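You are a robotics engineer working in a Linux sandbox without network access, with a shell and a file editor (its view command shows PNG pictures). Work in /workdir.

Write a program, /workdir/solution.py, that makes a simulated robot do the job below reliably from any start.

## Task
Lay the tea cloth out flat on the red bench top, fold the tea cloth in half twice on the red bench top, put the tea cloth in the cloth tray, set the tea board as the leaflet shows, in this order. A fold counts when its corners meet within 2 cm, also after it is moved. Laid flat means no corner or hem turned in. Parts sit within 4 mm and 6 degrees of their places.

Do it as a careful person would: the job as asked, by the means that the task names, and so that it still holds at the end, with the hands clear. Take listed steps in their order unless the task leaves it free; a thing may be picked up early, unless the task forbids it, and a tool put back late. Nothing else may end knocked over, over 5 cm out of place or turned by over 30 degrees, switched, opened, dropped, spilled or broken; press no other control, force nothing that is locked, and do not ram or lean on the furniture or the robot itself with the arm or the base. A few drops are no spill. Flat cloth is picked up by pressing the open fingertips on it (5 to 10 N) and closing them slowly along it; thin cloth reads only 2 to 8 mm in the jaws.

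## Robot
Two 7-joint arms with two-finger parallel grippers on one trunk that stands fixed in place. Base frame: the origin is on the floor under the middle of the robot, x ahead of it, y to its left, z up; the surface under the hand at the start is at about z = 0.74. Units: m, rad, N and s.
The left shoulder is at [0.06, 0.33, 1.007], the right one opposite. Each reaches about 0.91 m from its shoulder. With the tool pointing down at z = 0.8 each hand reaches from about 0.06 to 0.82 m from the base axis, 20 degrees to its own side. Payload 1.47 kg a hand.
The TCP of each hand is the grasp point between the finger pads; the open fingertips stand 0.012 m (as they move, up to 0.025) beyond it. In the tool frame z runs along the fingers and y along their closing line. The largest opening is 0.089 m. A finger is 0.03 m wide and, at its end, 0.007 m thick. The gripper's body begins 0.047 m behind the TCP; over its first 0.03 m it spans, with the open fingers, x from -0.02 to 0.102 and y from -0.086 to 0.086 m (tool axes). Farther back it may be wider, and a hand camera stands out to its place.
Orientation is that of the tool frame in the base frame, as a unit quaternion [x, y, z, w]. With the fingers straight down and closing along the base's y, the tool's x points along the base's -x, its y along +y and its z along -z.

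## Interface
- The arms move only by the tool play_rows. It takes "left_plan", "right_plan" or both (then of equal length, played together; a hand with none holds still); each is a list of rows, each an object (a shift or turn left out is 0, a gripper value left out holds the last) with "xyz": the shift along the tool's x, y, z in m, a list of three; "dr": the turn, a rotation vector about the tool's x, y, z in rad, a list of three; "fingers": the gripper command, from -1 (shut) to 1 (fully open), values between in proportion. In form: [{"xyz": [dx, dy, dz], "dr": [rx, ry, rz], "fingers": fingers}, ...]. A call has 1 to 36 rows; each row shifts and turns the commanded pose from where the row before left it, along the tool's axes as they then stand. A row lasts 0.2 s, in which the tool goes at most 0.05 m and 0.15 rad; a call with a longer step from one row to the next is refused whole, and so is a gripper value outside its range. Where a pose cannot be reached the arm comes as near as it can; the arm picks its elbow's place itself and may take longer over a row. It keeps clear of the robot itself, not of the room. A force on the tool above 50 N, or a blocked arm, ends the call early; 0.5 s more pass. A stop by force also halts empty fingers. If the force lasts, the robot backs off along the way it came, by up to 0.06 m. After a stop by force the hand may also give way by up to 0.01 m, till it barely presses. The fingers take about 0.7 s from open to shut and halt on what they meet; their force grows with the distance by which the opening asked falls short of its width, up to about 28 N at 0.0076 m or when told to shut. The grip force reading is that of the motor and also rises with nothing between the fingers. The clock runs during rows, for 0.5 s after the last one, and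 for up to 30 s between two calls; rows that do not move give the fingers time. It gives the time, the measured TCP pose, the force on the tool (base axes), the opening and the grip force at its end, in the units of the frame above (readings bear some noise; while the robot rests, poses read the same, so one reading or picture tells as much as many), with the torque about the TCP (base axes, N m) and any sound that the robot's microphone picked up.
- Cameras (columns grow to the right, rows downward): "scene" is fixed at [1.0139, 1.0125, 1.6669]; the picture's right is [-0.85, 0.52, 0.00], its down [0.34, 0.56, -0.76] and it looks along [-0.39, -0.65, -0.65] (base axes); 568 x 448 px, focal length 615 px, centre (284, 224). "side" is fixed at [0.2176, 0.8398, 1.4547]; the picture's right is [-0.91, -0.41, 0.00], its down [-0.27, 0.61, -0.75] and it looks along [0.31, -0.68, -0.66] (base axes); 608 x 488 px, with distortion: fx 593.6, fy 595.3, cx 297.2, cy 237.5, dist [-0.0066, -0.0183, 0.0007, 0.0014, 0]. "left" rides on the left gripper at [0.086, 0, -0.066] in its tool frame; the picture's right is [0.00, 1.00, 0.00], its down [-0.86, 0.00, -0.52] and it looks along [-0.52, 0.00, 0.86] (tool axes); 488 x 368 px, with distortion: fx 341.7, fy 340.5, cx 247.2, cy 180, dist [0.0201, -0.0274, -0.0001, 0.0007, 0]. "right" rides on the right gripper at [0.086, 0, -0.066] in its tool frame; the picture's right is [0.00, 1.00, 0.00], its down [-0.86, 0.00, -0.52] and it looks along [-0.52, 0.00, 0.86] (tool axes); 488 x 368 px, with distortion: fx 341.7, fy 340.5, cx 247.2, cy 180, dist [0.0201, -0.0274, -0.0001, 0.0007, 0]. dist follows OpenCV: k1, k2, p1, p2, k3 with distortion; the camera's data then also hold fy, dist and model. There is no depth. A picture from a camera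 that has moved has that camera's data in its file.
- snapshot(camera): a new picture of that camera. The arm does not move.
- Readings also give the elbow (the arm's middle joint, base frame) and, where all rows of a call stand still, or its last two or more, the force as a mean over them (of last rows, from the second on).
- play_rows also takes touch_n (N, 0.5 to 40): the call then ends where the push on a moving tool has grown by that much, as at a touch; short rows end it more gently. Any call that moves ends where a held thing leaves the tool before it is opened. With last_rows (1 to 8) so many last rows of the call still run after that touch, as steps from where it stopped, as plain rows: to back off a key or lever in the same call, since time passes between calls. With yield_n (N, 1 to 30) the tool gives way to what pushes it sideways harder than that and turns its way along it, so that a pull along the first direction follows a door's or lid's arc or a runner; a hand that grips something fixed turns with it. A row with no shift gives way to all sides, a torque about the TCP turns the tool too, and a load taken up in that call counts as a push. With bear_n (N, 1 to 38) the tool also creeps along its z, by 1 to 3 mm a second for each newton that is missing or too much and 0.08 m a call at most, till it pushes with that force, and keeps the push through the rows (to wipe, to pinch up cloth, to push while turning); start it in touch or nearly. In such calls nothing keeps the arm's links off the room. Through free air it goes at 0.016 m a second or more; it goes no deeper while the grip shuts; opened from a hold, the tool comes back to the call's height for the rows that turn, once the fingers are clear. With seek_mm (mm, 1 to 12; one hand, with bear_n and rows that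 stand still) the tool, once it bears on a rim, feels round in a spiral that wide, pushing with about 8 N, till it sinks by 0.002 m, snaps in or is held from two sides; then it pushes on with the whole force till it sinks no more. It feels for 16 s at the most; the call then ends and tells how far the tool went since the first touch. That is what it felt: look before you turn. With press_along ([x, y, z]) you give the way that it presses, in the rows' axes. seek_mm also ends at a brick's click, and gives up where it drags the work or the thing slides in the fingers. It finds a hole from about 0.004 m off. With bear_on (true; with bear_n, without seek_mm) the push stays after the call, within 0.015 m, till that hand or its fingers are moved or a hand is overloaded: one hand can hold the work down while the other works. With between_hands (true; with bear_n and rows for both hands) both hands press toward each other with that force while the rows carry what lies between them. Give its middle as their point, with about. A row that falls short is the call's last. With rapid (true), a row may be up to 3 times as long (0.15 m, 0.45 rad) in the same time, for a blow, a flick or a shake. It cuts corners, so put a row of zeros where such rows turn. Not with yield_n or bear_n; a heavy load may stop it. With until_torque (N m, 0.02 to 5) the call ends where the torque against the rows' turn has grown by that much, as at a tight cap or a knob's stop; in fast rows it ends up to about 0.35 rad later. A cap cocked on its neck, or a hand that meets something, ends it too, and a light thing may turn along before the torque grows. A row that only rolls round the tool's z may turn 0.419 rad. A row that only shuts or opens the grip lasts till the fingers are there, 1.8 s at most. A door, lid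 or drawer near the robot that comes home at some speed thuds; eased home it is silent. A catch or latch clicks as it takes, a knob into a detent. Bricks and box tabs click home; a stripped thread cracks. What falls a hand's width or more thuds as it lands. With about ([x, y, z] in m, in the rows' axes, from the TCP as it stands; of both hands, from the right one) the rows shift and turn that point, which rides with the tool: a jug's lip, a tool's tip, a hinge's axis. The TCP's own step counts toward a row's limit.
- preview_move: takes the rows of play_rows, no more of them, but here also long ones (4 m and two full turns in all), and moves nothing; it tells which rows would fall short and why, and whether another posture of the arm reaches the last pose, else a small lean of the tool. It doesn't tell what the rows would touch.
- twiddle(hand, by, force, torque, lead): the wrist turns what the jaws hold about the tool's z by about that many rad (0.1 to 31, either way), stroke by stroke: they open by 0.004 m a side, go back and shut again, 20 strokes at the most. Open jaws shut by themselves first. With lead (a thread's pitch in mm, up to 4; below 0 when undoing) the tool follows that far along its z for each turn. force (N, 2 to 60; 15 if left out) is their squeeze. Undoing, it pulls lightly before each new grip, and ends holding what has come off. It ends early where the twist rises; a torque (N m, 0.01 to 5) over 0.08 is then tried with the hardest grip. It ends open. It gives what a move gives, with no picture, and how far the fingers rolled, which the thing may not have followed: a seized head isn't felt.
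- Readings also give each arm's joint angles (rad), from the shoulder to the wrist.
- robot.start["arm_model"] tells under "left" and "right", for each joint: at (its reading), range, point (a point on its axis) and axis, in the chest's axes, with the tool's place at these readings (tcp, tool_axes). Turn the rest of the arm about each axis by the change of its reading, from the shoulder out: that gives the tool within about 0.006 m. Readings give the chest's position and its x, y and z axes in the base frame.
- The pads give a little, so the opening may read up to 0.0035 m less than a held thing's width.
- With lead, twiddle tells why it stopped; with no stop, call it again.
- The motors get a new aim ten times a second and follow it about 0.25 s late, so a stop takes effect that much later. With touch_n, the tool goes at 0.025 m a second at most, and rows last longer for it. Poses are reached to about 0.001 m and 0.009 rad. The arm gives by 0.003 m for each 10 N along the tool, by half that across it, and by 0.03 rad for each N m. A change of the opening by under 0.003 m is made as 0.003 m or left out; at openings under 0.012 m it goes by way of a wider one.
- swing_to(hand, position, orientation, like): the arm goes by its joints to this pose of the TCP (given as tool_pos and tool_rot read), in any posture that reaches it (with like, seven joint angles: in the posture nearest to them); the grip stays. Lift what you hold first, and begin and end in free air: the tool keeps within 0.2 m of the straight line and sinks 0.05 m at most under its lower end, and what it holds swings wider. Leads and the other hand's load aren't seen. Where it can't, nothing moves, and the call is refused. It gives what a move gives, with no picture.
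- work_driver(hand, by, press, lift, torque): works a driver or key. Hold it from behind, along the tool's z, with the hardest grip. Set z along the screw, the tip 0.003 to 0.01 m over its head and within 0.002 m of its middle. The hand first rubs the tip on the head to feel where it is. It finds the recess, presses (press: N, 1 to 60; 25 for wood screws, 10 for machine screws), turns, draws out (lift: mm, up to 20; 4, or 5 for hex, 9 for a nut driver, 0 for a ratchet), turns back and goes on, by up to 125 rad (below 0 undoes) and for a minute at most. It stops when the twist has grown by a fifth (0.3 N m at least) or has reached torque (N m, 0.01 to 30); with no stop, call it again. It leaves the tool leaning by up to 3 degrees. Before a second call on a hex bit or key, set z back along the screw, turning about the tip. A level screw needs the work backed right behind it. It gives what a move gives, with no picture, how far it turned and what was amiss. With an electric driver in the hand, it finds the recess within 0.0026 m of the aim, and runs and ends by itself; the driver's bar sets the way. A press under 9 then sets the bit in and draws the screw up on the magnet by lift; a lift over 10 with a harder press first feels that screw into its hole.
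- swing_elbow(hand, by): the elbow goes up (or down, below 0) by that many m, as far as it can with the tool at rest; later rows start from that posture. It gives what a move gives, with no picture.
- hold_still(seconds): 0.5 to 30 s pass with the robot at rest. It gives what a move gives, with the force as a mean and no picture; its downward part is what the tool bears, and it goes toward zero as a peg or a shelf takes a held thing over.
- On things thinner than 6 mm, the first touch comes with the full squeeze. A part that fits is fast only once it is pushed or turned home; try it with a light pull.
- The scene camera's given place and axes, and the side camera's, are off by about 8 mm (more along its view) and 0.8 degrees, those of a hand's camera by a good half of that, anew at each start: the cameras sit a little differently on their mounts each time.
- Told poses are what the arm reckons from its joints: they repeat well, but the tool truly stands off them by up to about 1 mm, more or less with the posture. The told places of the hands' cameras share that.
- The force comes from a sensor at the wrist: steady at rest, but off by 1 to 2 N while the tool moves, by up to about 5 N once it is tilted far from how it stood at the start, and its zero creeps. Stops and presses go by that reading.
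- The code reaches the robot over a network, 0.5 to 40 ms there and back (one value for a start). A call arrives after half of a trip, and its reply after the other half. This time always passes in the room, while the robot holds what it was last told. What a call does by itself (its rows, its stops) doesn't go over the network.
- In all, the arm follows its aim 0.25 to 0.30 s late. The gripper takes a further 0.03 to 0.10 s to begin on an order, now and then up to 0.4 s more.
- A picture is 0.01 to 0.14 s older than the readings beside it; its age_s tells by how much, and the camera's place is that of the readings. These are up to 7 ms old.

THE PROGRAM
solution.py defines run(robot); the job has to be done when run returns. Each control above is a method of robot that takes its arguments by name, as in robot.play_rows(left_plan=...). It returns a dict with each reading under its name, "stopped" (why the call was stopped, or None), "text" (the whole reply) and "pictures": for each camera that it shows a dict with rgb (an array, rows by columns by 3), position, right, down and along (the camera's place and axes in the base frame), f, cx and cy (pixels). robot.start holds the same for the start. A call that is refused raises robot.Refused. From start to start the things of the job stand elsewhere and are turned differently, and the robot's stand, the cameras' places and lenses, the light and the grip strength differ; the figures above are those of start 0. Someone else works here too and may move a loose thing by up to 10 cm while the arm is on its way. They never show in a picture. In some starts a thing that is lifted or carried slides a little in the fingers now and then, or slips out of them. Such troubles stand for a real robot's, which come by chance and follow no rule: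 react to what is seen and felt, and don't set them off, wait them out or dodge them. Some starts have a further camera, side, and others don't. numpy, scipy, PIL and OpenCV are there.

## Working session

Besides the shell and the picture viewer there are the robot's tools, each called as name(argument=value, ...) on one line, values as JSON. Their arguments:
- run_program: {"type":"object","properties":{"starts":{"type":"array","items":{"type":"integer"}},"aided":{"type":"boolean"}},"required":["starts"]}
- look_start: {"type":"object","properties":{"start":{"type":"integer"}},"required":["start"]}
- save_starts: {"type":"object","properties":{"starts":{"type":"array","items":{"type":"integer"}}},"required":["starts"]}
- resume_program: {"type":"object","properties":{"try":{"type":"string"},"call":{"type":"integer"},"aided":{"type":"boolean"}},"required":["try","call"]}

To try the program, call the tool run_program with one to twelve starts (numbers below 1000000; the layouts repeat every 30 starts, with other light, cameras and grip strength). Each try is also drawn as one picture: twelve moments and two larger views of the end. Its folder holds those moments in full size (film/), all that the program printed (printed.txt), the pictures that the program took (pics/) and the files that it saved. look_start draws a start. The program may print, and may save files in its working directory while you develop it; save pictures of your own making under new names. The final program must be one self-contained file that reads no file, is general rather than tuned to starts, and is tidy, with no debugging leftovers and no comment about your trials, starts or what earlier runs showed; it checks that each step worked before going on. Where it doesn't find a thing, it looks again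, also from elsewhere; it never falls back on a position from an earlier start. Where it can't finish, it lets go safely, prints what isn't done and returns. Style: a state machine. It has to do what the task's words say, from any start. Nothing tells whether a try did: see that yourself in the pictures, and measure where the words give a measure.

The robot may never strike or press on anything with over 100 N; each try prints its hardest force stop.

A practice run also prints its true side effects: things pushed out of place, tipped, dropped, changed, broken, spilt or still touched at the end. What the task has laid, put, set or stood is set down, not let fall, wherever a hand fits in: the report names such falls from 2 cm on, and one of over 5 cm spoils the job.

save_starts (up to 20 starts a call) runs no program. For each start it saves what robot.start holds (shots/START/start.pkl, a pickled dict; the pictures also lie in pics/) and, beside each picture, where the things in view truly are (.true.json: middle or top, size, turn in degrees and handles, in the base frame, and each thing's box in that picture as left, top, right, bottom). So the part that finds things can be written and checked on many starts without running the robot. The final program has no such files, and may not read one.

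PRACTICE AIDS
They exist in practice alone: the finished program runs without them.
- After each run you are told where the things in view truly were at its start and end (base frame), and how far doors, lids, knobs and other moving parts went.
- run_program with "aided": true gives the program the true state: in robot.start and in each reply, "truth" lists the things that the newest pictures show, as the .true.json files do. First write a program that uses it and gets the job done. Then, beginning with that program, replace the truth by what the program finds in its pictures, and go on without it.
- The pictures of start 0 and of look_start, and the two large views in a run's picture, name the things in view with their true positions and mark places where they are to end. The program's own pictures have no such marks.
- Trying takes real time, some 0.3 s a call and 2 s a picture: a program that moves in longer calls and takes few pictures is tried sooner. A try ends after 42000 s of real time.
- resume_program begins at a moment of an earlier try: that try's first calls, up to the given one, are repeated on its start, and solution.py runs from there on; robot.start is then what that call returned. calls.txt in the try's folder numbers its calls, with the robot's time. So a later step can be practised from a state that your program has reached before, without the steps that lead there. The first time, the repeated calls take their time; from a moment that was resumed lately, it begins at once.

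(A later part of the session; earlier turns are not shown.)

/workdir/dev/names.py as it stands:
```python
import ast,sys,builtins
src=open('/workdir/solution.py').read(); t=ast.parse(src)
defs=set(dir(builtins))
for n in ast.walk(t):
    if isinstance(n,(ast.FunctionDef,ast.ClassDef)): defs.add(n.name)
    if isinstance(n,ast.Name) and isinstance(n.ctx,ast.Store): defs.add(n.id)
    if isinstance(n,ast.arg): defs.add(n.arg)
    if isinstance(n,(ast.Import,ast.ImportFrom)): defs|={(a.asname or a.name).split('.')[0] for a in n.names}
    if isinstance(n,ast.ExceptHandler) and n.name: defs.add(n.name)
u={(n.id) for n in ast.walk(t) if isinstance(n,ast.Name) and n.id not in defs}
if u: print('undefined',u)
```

```bash
cd /workdir; cat dev/variant.txt; cat dev/e21.py; wc -l dev/*.py; cat dev/mk.sh
```

```text
0
def sp(a, tag):
    a.shot = a.robot.snapshot(camera='scene'); t = truth(a.shot, 'tea cloth')
    if t:
        C = 1000 * np.array(t[0]['own_corners']); log(tag, 'outer-inner', np.round(C[0] - C[1]), np.round(C[3] - C[2]), 'y', np.round(C[:, 1]))
def line_fold(c, ends, yaws, outs, w, force, last, end_shift, trail, lean, tag, length=0.135):
    a = c.arms; H = list(ends)
    a.move({k: [pose_at(k, above(ends[k] - 0.25 * outs[k], 0.13), yaws[k], outs[k]), pose_at(k, above(ends[k], 0.04), yaws[k], outs[k], tip_length(w))] for k in H}, width=w)
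    for k in H: a.shift([k], [0, 0, -0.048], step=0.005, touch_n=3); c.inward[k] = np.zeros(3)
    W = np.arange(w, 0.0125, -0.006)
    c.slide_jaws(H, W, 0, force); sp(a, 'w12')
    c.slide_jaws(H, np.r_[W[-1], last], 0, force); sp(a, 'shut'); a.shift(H, [0, 0, 0.01]); log(tag, 'widths', [round(1000 * a.width(k), 1) for k in H])
    track = lay_track(length, 0.03)
    P = {k: [tips_at(k, ends[k] + end_shift + trail * far, max(high, 0.02), yaws[k], outs[k] + trail * lean * (1 - (high - 0.01) / track[0][1])) for far, high in track] for k in H}
    a.move({k: [tips_at(k, a.tip(k), length + 0.055, yaws[k], outs[k]), P[k][0] + [0, 0, 0.03, 0, 0, 0], P[k][0]] for k in H}, step=0.03)
    a.shot = a.robot.snapshot(camera='scene'); spread(a, 'hang')
    a.move({k: P[k][1:] for k in H}, step=0.02)
    a.grip(H, 0.016)
    a.move({k: [P[k][-1] - np.r_[0.035 * rotation(P[k][-1])[:, 2], 0, 0, 0], tips_at(k, ends[k] + end_shift - 0.04 * trail - 0.25 * outs[k], 0.13, yaws[k], outs[k])] for k in H}, step=0.02)
    for k in H[::-1]: a.move({k: rest(k)})
def go(robot):
    a = Arms(robot); b = old_bench('017_start%d' % START); c = Cloth(a, b); V = variant()
    a.mounts = pickle.load(open('/workdir/runs/020_start54/mounts.pkl', 'rb'))
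    X, Y = np.eye(2); Z = np.zeros(2)
    far, near = np.array([0.502, 0.038]), np.array([0.355, 0.038]); u = X
    w, force, last, inset = [(0.06, 25, 0, None), (0.078, 12, 0, None), (0.06, 9, 0, 0.018), (0.06, 9, 0, 0.075), (0.06, 9, 0.007, None)][V]; log(w, force, last, inset)
    if inset is None: line_fold(c, {'left': far - 0.012 * u, 'right': near + 0.012 * u}, {'left': PI, 'right': 0.0}, {'left': -0.2 * u, 'right': 0.2 * u}, w, force, last, 0.08 * Y, -Y, 0.7, 'second')
    else: line_fold(c, {'left': far - inset * u}, {'left': PI}, {'left': Z}, w, force, last, 0.08 * Y, -Y, 0.7, 'second', np.hypot(0.125, 0.135 - inset))
    top_shot(a, 'left', (far + near) / 2 + 0.03 * Y, 'end')
   130 dev/base0.py
    20 dev/e1.py
    17 dev/e10.py
    51 dev/e11.py
    29 dev/e12.py
    24 dev/e13.py
    21 dev/e14.py
    19 dev/e15.py
    16 dev/e16.py
    31 dev/e17.py
    18 dev/e18.py
    19 dev/e19.py
    24 dev/e2.py
    25 dev/e20.py
    28 dev/e21.py
    21 dev/e3.py
    35 dev/e4.py
    32 dev/e5.py
    37 dev/e6.py
    46 dev/e7.py
    41 dev/e8.py
    45 dev/e9.py
     9 dev/head.py
    29 dev/lay.py
    97 dev/m_arm.py
   488 dev/m_cloth.py
   113 dev/m_geo.py
    98 dev/m_view.py
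    47 dev/mock.py
    18 dev/mont.py
    11 dev/names.py
    22 dev/t1.py
    15 dev/t2.py
    18 dev/tipshow.py
    38 dev/vis0.py
   265 dev/x_cloth.py
    64 dev/x_dbg.py
    78 dev/x_truth.py
  2139 total
#!/bin/bash
cd /workdir/dev; cat head.py m_geo.py m_arm.py m_view.py x_truth.py m_cloth.py x_dbg.py "$@" > ../solution.py; python3 -m py_compile ../solution.py && rm -rf ../__pycache__
python3 /workdir/dev/names.py
```

```bash
cd /workdir; cat dev/m_geo.py dev/m_arm.py
```

```text
PI = np.pi
HANDS = ("left", "right")
OTHER = {"left": "right", "right": "left"}
SIDE = {"left": 1.0, "right": -1.0}
SHOULDER = {"left": np.array([0.06, 0.33, 1.007]), "right": np.array([0.06, -0.33, 1.007])}
BENCH_Z = 0.74
OPEN = 0.089
CAMERA_AT = np.array([0.086, 0.0, -0.066])
CAMERA_AXES = np.array([[0, 1, 0], [-0.855, 0, -0.518], [-0.518, 0, 0.855]]).T
CAMERA_TILT = 0.545
HAND_BALLS = np.array([  # x, y, z in the tool frame and radius
    [0, 0, 0.005, 0.022], [0, 0.03, -0.055, 0.04], [0, -0.03, -0.055, 0.04], [0, 0, -0.11, 0.058],
    [-0.03, 0, -0.11, 0.035], [0.088, 0, -0.072, 0.03], [0, 0, -0.18, 0.05], [0, 0, -0.25, 0.06]])


class Trouble(Exception):
    """A step did not come out as it should."""


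def wrap(angle):
    return (angle + PI) % (2 * PI) - PI


def norm(v):
    return np.linalg.norm(v, axis=-1)


def unit(v):
    return np.asarray(v, float) / max(norm(v), 1e-12)


def heading(angle):
    return np.array([np.cos(angle), np.sin(angle)])


def angle_of(v):
    return float(np.arctan2(v[1], v[0]))


def across(v):
    return np.array([-v[1], v[0]])


def above(xy, height):
    return np.array([xy[0], xy[1], BENCH_Z + height])


def tip_length(width):
    """How far the fingertips stand beyond the TCP at an opening."""
    return np.sqrt(0.055 ** 2 - (width / 2 - 0.009) ** 2) - 0.030


def finger_command(width):
    return float(np.clip(2 * width / OPEN - 1, -1, 1))


# A pose is [x, y, z, yaw, lean x, lean y]. The hand's camera looks along the yaw, the
# jaws close across it, and the lean is the way in which the fingers tip from straight down.

def rotation(pose):
    lean = Rot.from_rotvec([pose[5], -pose[4], 0]).as_matrix()
    return lean @ Rot.from_euler("z", pose[3]).as_matrix() @ np.diag([-1.0, 1.0, -1.0])


def easy_yaw(hand, point):
    """The yaw at which the last joint stands in the middle of its range."""
    return angle_of(point[:2] - SHOULDER[hand][:2]) + PI


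def twist(hand, point, yaw):
    return wrap(yaw - easy_yaw(hand, point))


def wrist_distance(hand, pose):
    z = rotation(pose)[:, 2]
    flange = pose[:3] - 0.2467 * z - SHOULDER[hand]
    return norm(flange - 0.076 * unit(flange - z * (flange @ z)))


def pose_at(hand, point, yaw, lean=(0, 0), beyond=0.0):
    """The pose with the spot `beyond` the TCP at a point, leaning outward if the reach needs it."""
    point = np.asarray(point, float)
    outward = unit(point[:2] - SHOULDER[hand][:2])
    for extra in np.arange(0, 0.9, 0.01):
        pose = np.r_[point, yaw, np.add(lean, extra * outward)]
        pose[:3] -= beyond * rotation(pose)[:, 2]
        if wrist_distance(hand, pose) < 0.636:
            break
    return pose


def view_pose(target, distance, yaw, tilt=CAMERA_TILT, hand=None):
    """The pose that aims a hand's camera at a target. The full tilt looks straight down;
    with the hand named, it looks as much more from the shoulder's side as the reach needs."""
    for extra in np.arange(0, 0.9, 0.02):
        pose = np.r_[0, 0, 0, yaw, -tilt * heading(yaw) + (extra * unit(target[:2] - SHOULDER[hand][:2]) if hand else 0)]
        pose[:3] = target - rotation(pose) @ (CAMERA_AT + distance * CAMERA_AXES[:, 2])
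        if not hand or wrist_distance(hand, pose) < 0.63:
            break
    return pose


def hand_balls(hand, pose):
    R = rotation(pose)
    centres = pose[:3] + HAND_BALLS[:, :3] @ R.T
    inward = unit(SHOULDER[hand] - centres[-1])
    centres = np.vstack([centres, centres[-1] + 0.076 * unit(inward - R[:, 2] * (inward @ R[:, 2]))])
    return centres, np.r_[HAND_BALLS[:, 3], 0.06]


def hand_gap(left, right):
    (a, ra), (b, rb) = hand_balls("left", left), hand_balls("right", right)
    return (norm(a[:, None] - b[None]) - ra[:, None] - rb[None]).min()
class Arms:
    """Moves both arms through lists of poses and keeps the last readings."""

    def __init__(self, robot):
        self.robot = robot
        self.last = robot.start
        self.mounts = {hand: np.zeros(6) for hand in HANDS}

    def pose(self, hand):
        R = Rot.from_quat(self.last[hand + "_tool_rot"]).as_matrix()
        lean = unit(R[:2, 2]) * np.arctan2(norm(R[:2, 2]), -R[2, 2])
        level = Rot.from_rotvec([lean[1], -lean[0], 0]).as_matrix().T @ R
        return np.r_[self.last[hand + "_tool_pos"], angle_of(-level[:, 0]), lean]

    def width(self, hand):
        return self.last[hand + "_width"]

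    def tip(self, hand):
        pose = self.pose(hand)
        return pose[:3] + tip_length(self.width(hand)) * rotation(pose)[:, 2]

    def force(self, hand):
        return np.array(self.last.get(hand + "_mean force", self.last[hand + "_ft_force"]))

    def play(self, plans, **options):
        self.last = self.robot.play_rows(**{hand + "_plan": rows for hand, rows in plans.items()}, **options)
        return self.last["stopped"]

    def rows(self, ways, step, turn):
        tracks = {}
        for hand, way in ways.items():
            track = np.vstack([self.pose(hand), way])
            track[:, 3] = [easy_yaw(hand, p) + twist(hand, p, p[3]) for p in track]
            tracks[hand] = track
        legs = np.diff(np.array(list(tracks.values())), axis=1)
        counts = np.ceil(np.maximum(norm(legs[..., :3]) / step, norm(legs[..., 3:]) / turn).max(0) + 1e-6).astype(int)
        plans = {}
        for hand, track in tracks.items():
            poses = np.vstack([track[:1]] + [np.linspace(track[i], track[i + 1], n + 1)[1:] for i, n in enumerate(counts)])
            turns = [rotation(p) for p in poses]
            plans[hand] = [{"xyz": (turns[i].T @ (poses[i + 1, :3] - poses[i, :3])).tolist(),
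                            "dr": Rot.from_matrix(turns[i].T @ turns[i + 1]).as_rotvec().tolist()}
                           for i in range(len(poses) - 1)]
        return plans

    def move(self, ways, step=0.045, turn=0.13, width=None, **options):
        """Takes each hand through its poses. Returns why it stopped if options allow a stop."""
        ways = {hand: np.atleast_2d(way) for hand, way in ways.items()}
        plans = self.rows(ways, step, turn)
        if width is not None:
            for rows in plans.values():
                rows[0]["fingers"] = finger_command(width)
        for first in range(0, len(next(iter(plans.values()))), 36):
            stopped = self.play({hand: rows[first:first + 36] for hand, rows in plans.items()}, **options)
            if stopped and options:
                return stopped
            if stopped:
                raise Trouble("a move was stopped: " + str(stopped))
        for hand, way in ways.items():
            if norm(self.pose(hand)[:3] - way[-1, :3]) > 0.015:
                log("SHORT", hand, way[-1], self.pose(hand), self.last[hand + "_joint angles"])
                raise Trouble("the %s hand fell short" % hand)
        return None

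    def shift(self, hands, by, **options):
        return self.move({hand: self.pose(hand) + np.r_[by, 0, 0, 0] for hand in hands}, **options)

    def grip(self, hands, width):
        self.play({hand: [{"fingers": finger_command(width)}] for hand in hands})

    def wait(self, seconds):
        self.last = self.robot.hold_still(seconds=seconds)

    def swing(self, hand, pose):
        """Goes to a pose by the joints, into the posture with the elbow up and the wrist untwisted."""
        bearing = easy_yaw(hand, pose) - PI
        like = [-SIDE[hand] * bearing, -0.3, 0, 2.0, 0, 1.4, 0]
        self.last = self.robot.swing_to(hand=hand, position=pose[:3].tolist(), like=like,
                                        orientation=Rot.from_matrix(rotation(pose)).as_quat().tolist())

    def view(self, hand):
        self.shot = self.robot.snapshot(camera=hand)
        view = View(self.shot["pictures"][hand], self.width(hand), self.mounts[hand])
        view.hide(*self.balls(OTHER[hand]))
        return view

    def balls(self, hand):
        """Balls that cover an arm as it stands."""
        centres, radii = hand_balls(hand, self.pose(hand))
        elbow = np.array(self.last[hand + "_elbow"])
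        links = np.vstack([np.linspace(centres[-1], elbow, 7)[1:], np.linspace(elbow, SHOULDER[hand], 5)[1:]])
        return np.vstack([centres, links]), np.r_[radii, np.full(len(links), 0.065)]

    def clearance(self, hand, pose):
        """The gap that a hand would have to the other arm."""
        (a, ra), (b, rb) = hand_balls(hand, pose), self.balls(OTHER[hand])
        return (norm(a[:, None] - b[None]) - ra[:, None] - rb[None]).min()
```

resume_program(try="runs/033_start54", call=158, aided=true)

```text
start 54: the program ran to its end; ended at 357 s after 17 calls; force stops 0; side effects: none; picture: runs/035_start54/film.png
truly, at the start (base frame, m): tea cloth middle [0.564, 0.074, 0.756], its own corners [[0.572, 0.166, 0.745], [0.509, 0.107, 0.742], [0.489, 0.039, 0.751], [0.618, 0.04, 0.741]], 25% lying open; red bench top top [0.675, 0.08, 0.74], turned -90.0 degrees; tray top [0.604, 0.427, 0.745], turned -98.0 degrees; tea board middle [0.38, 0.402, 0.751], turned -89.0 degrees; brewing pot middle [0.358, -0.353, 0.771], turned -105.0 degrees; leaf caddy middle [0.76, -0.22, 0.772], turned 23.0 degrees; tasting cup middle [0.332, 0.196, 0.759], turned 97.0 degrees; tasting cup middle [0.605, -0.215, 0.759], turned 14.0 degrees; tasting cup middle [0.357, 0.045, 0.759], turned -95.0 degrees; tasting cup middle [0.635, -0.443, 0.759], turned -17.0 degrees; tea strainer middle [0.478, -0.196, 0.762], turned -110.0 degrees; pot lid middle [0.369, -0.26, 0.755], turned 165.0 degrees; cloth tray middle [0.604, 0.427, 0.749], turned -98.0 degrees
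truly, at the end (base frame, m): tea cloth middle [0.446, 0.047, 0.749], its own corners [[0.349, -0.001, 0.75], [0.488, -0.031, 0.741], [0.427, -0.057, 0.741], [0.356, -0.007, 0.743]], 33% lying open; red bench top top [0.675, 0.08, 0.74], turned -90.0 degrees; tray top [0.604, 0.427, 0.745], turned -98.0 degrees; tea board middle [0.38, 0.402, 0.751], turned -89.0 degrees; brewing pot middle [0.358, -0.353, 0.771], turned -105.0 degrees; leaf caddy middle [0.76, -0.22, 0.772], turned 23.0 degrees; tasting cup middle [0.331, 0.582, 0.759], turned 166.0 degrees; tasting cup middle [0.605, -0.215, 0.759], turned 14.0 degrees; tasting cup middle [0.449, -0.275, 0.759], turned -123.0 degrees; tasting cup middle [0.635, -0.443, 0.759], turned -17.0 degrees; tea strainer middle [0.478, -0.196, 0.762], turned -110.0 degrees; pot lid middle [0.369, -0.26, 0.755], turned 165.0 degrees
```

resume_program(try="runs/033_start54", call=158, aided=true)

```text
start 54: the program ran to its end; ended at 353 s after 17 calls; force stops 0; side effects: none; picture: runs/036_start54/film.png
truly, at the start (base frame, m): tea cloth middle [0.564, 0.074, 0.756], its own corners [[0.572, 0.166, 0.745], [0.509, 0.107, 0.742], [0.489, 0.039, 0.751], [0.618, 0.04, 0.741]], 25% lying open; red bench top top [0.675, 0.08, 0.74], turned -90.0 degrees; tray top [0.604, 0.427, 0.745], turned -98.0 degrees; tea board middle [0.38, 0.402, 0.751], turned -89.0 degrees; brewing pot middle [0.358, -0.353, 0.771], turned -105.0 degrees; leaf caddy middle [0.76, -0.22, 0.772], turned 23.0 degrees; tasting cup middle [0.332, 0.196, 0.759], turned 97.0 degrees; tasting cup middle [0.605, -0.215, 0.759], turned 14.0 degrees; tasting cup middle [0.357, 0.045, 0.759], turned -95.0 degrees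; tasting cup middle [0.635, -0.443, 0.759], turned -17.0 degrees; tea strainer middle [0.478, -0.196, 0.762], turned -110.0 degrees; pot lid middle [0.369, -0.26, 0.755], turned 165.0 degrees; cloth tray middle [0.604, 0.427, 0.749], turned -98.0 degrees
truly, at the end (base frame, m): tea cloth middle [0.413, 0.069, 0.745], its own corners [[0.318, 0.018, 0.747], [0.325, 0.007, 0.741], [0.351, 0.004, 0.741], [0.35, 0.013, 0.741]], 29% lying open; red bench top top [0.675, 0.08, 0.74], turned -90.0 degrees; tray top [0.604, 0.427, 0.745], turned -98.0 degrees; tea board middle [0.38, 0.402, 0.751], turned -89.0 degrees; brewing pot middle [0.358, -0.353, 0.771], turned -105.0 degrees; leaf caddy middle [0.76, -0.22, 0.772], turned 23.0 degrees; tasting cup middle [0.331, 0.582, 0.759], turned 166.0 degrees; tasting cup middle [0.605, -0.215, 0.759], turned 14.0 degrees; tasting cup middle [0.449, -0.275, 0.759], turned -123.0 degrees; tasting cup middle [0.635, -0.443, 0.759], turned -17.0 degrees; tea strainer middle [0.478, -0.196, 0.762], turned -110.0 degrees; pot lid middle [0.369, -0.26, 0.755], turned 165.0 degrees
```

resume_program(try="runs/033_start54", call=158, aided=true)

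```text
start 54: the program ran to its end; ended at 346 s after 15 calls; force stops 0; side effects: none; picture: runs/037_start54/film.png
truly, at the start (base frame, m): tea cloth middle [0.564, 0.074, 0.756], its own corners [[0.572, 0.166, 0.745], [0.509, 0.107, 0.742], [0.489, 0.039, 0.751], [0.618, 0.04, 0.741]], 25% lying open; red bench top top [0.675, 0.08, 0.74], turned -90.0 degrees; tray top [0.604, 0.427, 0.745], turned -98.0 degrees; tea board middle [0.38, 0.402, 0.751], turned -89.0 degrees; brewing pot middle [0.358, -0.353, 0.771], turned -105.0 degrees; leaf caddy middle [0.76, -0.22, 0.772], turned 23.0 degrees; tasting cup middle [0.332, 0.196, 0.759], turned 97.0 degrees; tasting cup middle [0.605, -0.215, 0.759], turned 14.0 degrees; tasting cup middle [0.357, 0.045, 0.759], turned -95.0 degrees; tasting cup middle [0.635, -0.443, 0.759], turned -17.0 degrees; tea strainer middle [0.478, -0.196, 0.762], turned -110.0 degrees; pot lid middle [0.369, -0.26, 0.755], turned 165.0 degrees; cloth tray middle [0.604, 0.427, 0.749], turned -98.0 degrees
truly, at the end (base frame, m): tea cloth middle [0.445, 0.082, 0.754], its own corners [[0.389, -0.002, 0.743], [0.435, 0.006, 0.743], [0.478, 0.015, 0.742], [0.443, 0.016, 0.742]], 23% lying open; red bench top top [0.675, 0.08, 0.74], turned -90.0 degrees; tray top [0.604, 0.427, 0.745], turned -98.0 degrees; tea board middle [0.38, 0.402, 0.751], turned -89.0 degrees; brewing pot middle [0.358, -0.353, 0.771], turned -105.0 degrees; leaf caddy middle [0.76, -0.22, 0.772], turned 23.0 degrees; tasting cup middle [0.331, 0.582, 0.759], turned 166.0 degrees; tasting cup middle [0.605, -0.215, 0.759], turned 14.0 degrees; tasting cup middle [0.449, -0.275, 0.759], turned -123.0 degrees; tasting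 cup middle [0.635, -0.443, 0.759], turned -17.0 degrees; tea strainer middle [0.478, -0.196, 0.762], turned -110.0 degrees; pot lid middle [0.369, -0.26, 0.755], turned 165.0 degrees
```

resume_program(try="runs/033_start54", call=158, aided=true)

```text
start 54: the program ran to its end; ended at 345 s after 15 calls; force stops 0; side effects: none; picture: runs/038_start54/film.png
truly, at the start (base frame, m): tea cloth middle [0.564, 0.074, 0.756], its own corners [[0.572, 0.166, 0.745], [0.509, 0.107, 0.742], [0.489, 0.039, 0.751], [0.618, 0.04, 0.741]], 25% lying open; red bench top top [0.675, 0.08, 0.74], turned -90.0 degrees; tray top [0.604, 0.427, 0.745], turned -98.0 degrees; tea board middle [0.38, 0.402, 0.751], turned -89.0 degrees; brewing pot middle [0.358, -0.353, 0.771], turned -105.0 degrees; leaf caddy middle [0.76, -0.22, 0.772], turned 23.0 degrees; tasting cup middle [0.332, 0.196, 0.759], turned 97.0 degrees; tasting cup middle [0.605, -0.215, 0.759], turned 14.0 degrees; tasting cup middle [0.357, 0.045, 0.759], turned -95.0 degrees; tasting cup middle [0.635, -0.443, 0.759], turned -17.0 degrees; tea strainer middle [0.478, -0.196, 0.762], turned -110.0 degrees; pot lid middle [0.369, -0.26, 0.755], turned 165.0 degrees; cloth tray middle [0.604, 0.427, 0.749], turned -98.0 degrees
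truly, at the end (base frame, m): tea cloth middle [0.425, 0.069, 0.747], its own corners [[0.352, 0.001, 0.749], [0.398, -0.031, 0.742], [0.354, 0.001, 0.742], [0.35, 0.01, 0.742]], 28% lying open; red bench top top [0.675, 0.08, 0.74], turned -90.0 degrees; tray top [0.604, 0.427, 0.745], turned -98.0 degrees; tea board middle [0.38, 0.402, 0.751], turned -89.0 degrees; brewing pot middle [0.358, -0.353, 0.771], turned -105.0 degrees; leaf caddy middle [0.76, -0.22, 0.772], turned 23.0 degrees; tasting cup middle [0.331, 0.582, 0.759], turned 166.0 degrees; tasting cup middle [0.605, -0.215, 0.759], turned 14.0 degrees; tasting cup middle [0.449, -0.275, 0.759], turned -123.0 degrees; tasting cup middle [0.635, -0.443, 0.759], turned -17.0 degrees; tea strainer middle [0.478, -0.196, 0.762], turned -110.0 degrees; pot lid middle [0.369, -0.26, 0.755], turned 165.0 degrees
```

resume_program(try="runs/033_start54", call=158, aided=true)

```text
start 54: the program ran to its end; ended at 351 s after 17 calls; force stops 0; side effects: none; picture: runs/039_start54/film.png
truly, at the start (base frame, m): tea cloth middle [0.564, 0.074, 0.756], its own corners [[0.572, 0.166, 0.745], [0.509, 0.107, 0.742], [0.489, 0.039, 0.751], [0.618, 0.04, 0.741]], 25% lying open; red bench top top [0.675, 0.08, 0.74], turned -90.0 degrees; tray top [0.604, 0.427, 0.745], turned -98.0 degrees; tea board middle [0.38, 0.402, 0.751], turned -89.0 degrees; brewing pot middle [0.358, -0.353, 0.771], turned -105.0 degrees; leaf caddy middle [0.76, -0.22, 0.772], turned 23.0 degrees; tasting cup middle [0.332, 0.196, 0.759], turned 97.0 degrees; tasting cup middle [0.605, -0.215, 0.759], turned 14.0 degrees; tasting cup middle [0.357, 0.045, 0.759], turned -95.0 degrees; tasting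 cup middle [0.635, -0.443, 0.759], turned -17.0 degrees; tea strainer middle [0.478, -0.196, 0.762], turned -110.0 degrees; pot lid middle [0.369, -0.26, 0.755], turned 165.0 degrees; cloth tray middle [0.604, 0.427, 0.749], turned -98.0 degrees
truly, at the end (base frame, m): tea cloth middle [0.464, 0.042, 0.749], its own corners [[0.451, -0.062, 0.742], [0.471, -0.025, 0.741], [0.429, -0.043, 0.741], [0.452, -0.011, 0.741]], 27% lying open; red bench top top [0.675, 0.08, 0.74], turned -90.0 degrees; tray top [0.604, 0.427, 0.745], turned -98.0 degrees; tea board middle [0.38, 0.402, 0.751], turned -89.0 degrees; brewing pot middle [0.358, -0.353, 0.771], turned -105.0 degrees; leaf caddy middle [0.76, -0.22, 0.772], turned 23.0 degrees; tasting cup middle [0.331, 0.582, 0.759], turned 166.0 degrees; tasting cup middle [0.605, -0.215, 0.759], turned 14.0 degrees; tasting cup middle [0.449, -0.275, 0.759], turned -123.0 degrees; tasting cup middle [0.635, -0.443, 0.759], turned -17.0 degrees; tea strainer middle [0.478, -0.196, 0.762], turned -110.0 degrees; pot lid middle [0.369, -0.26, 0.755], turned 165.0 degrees
```

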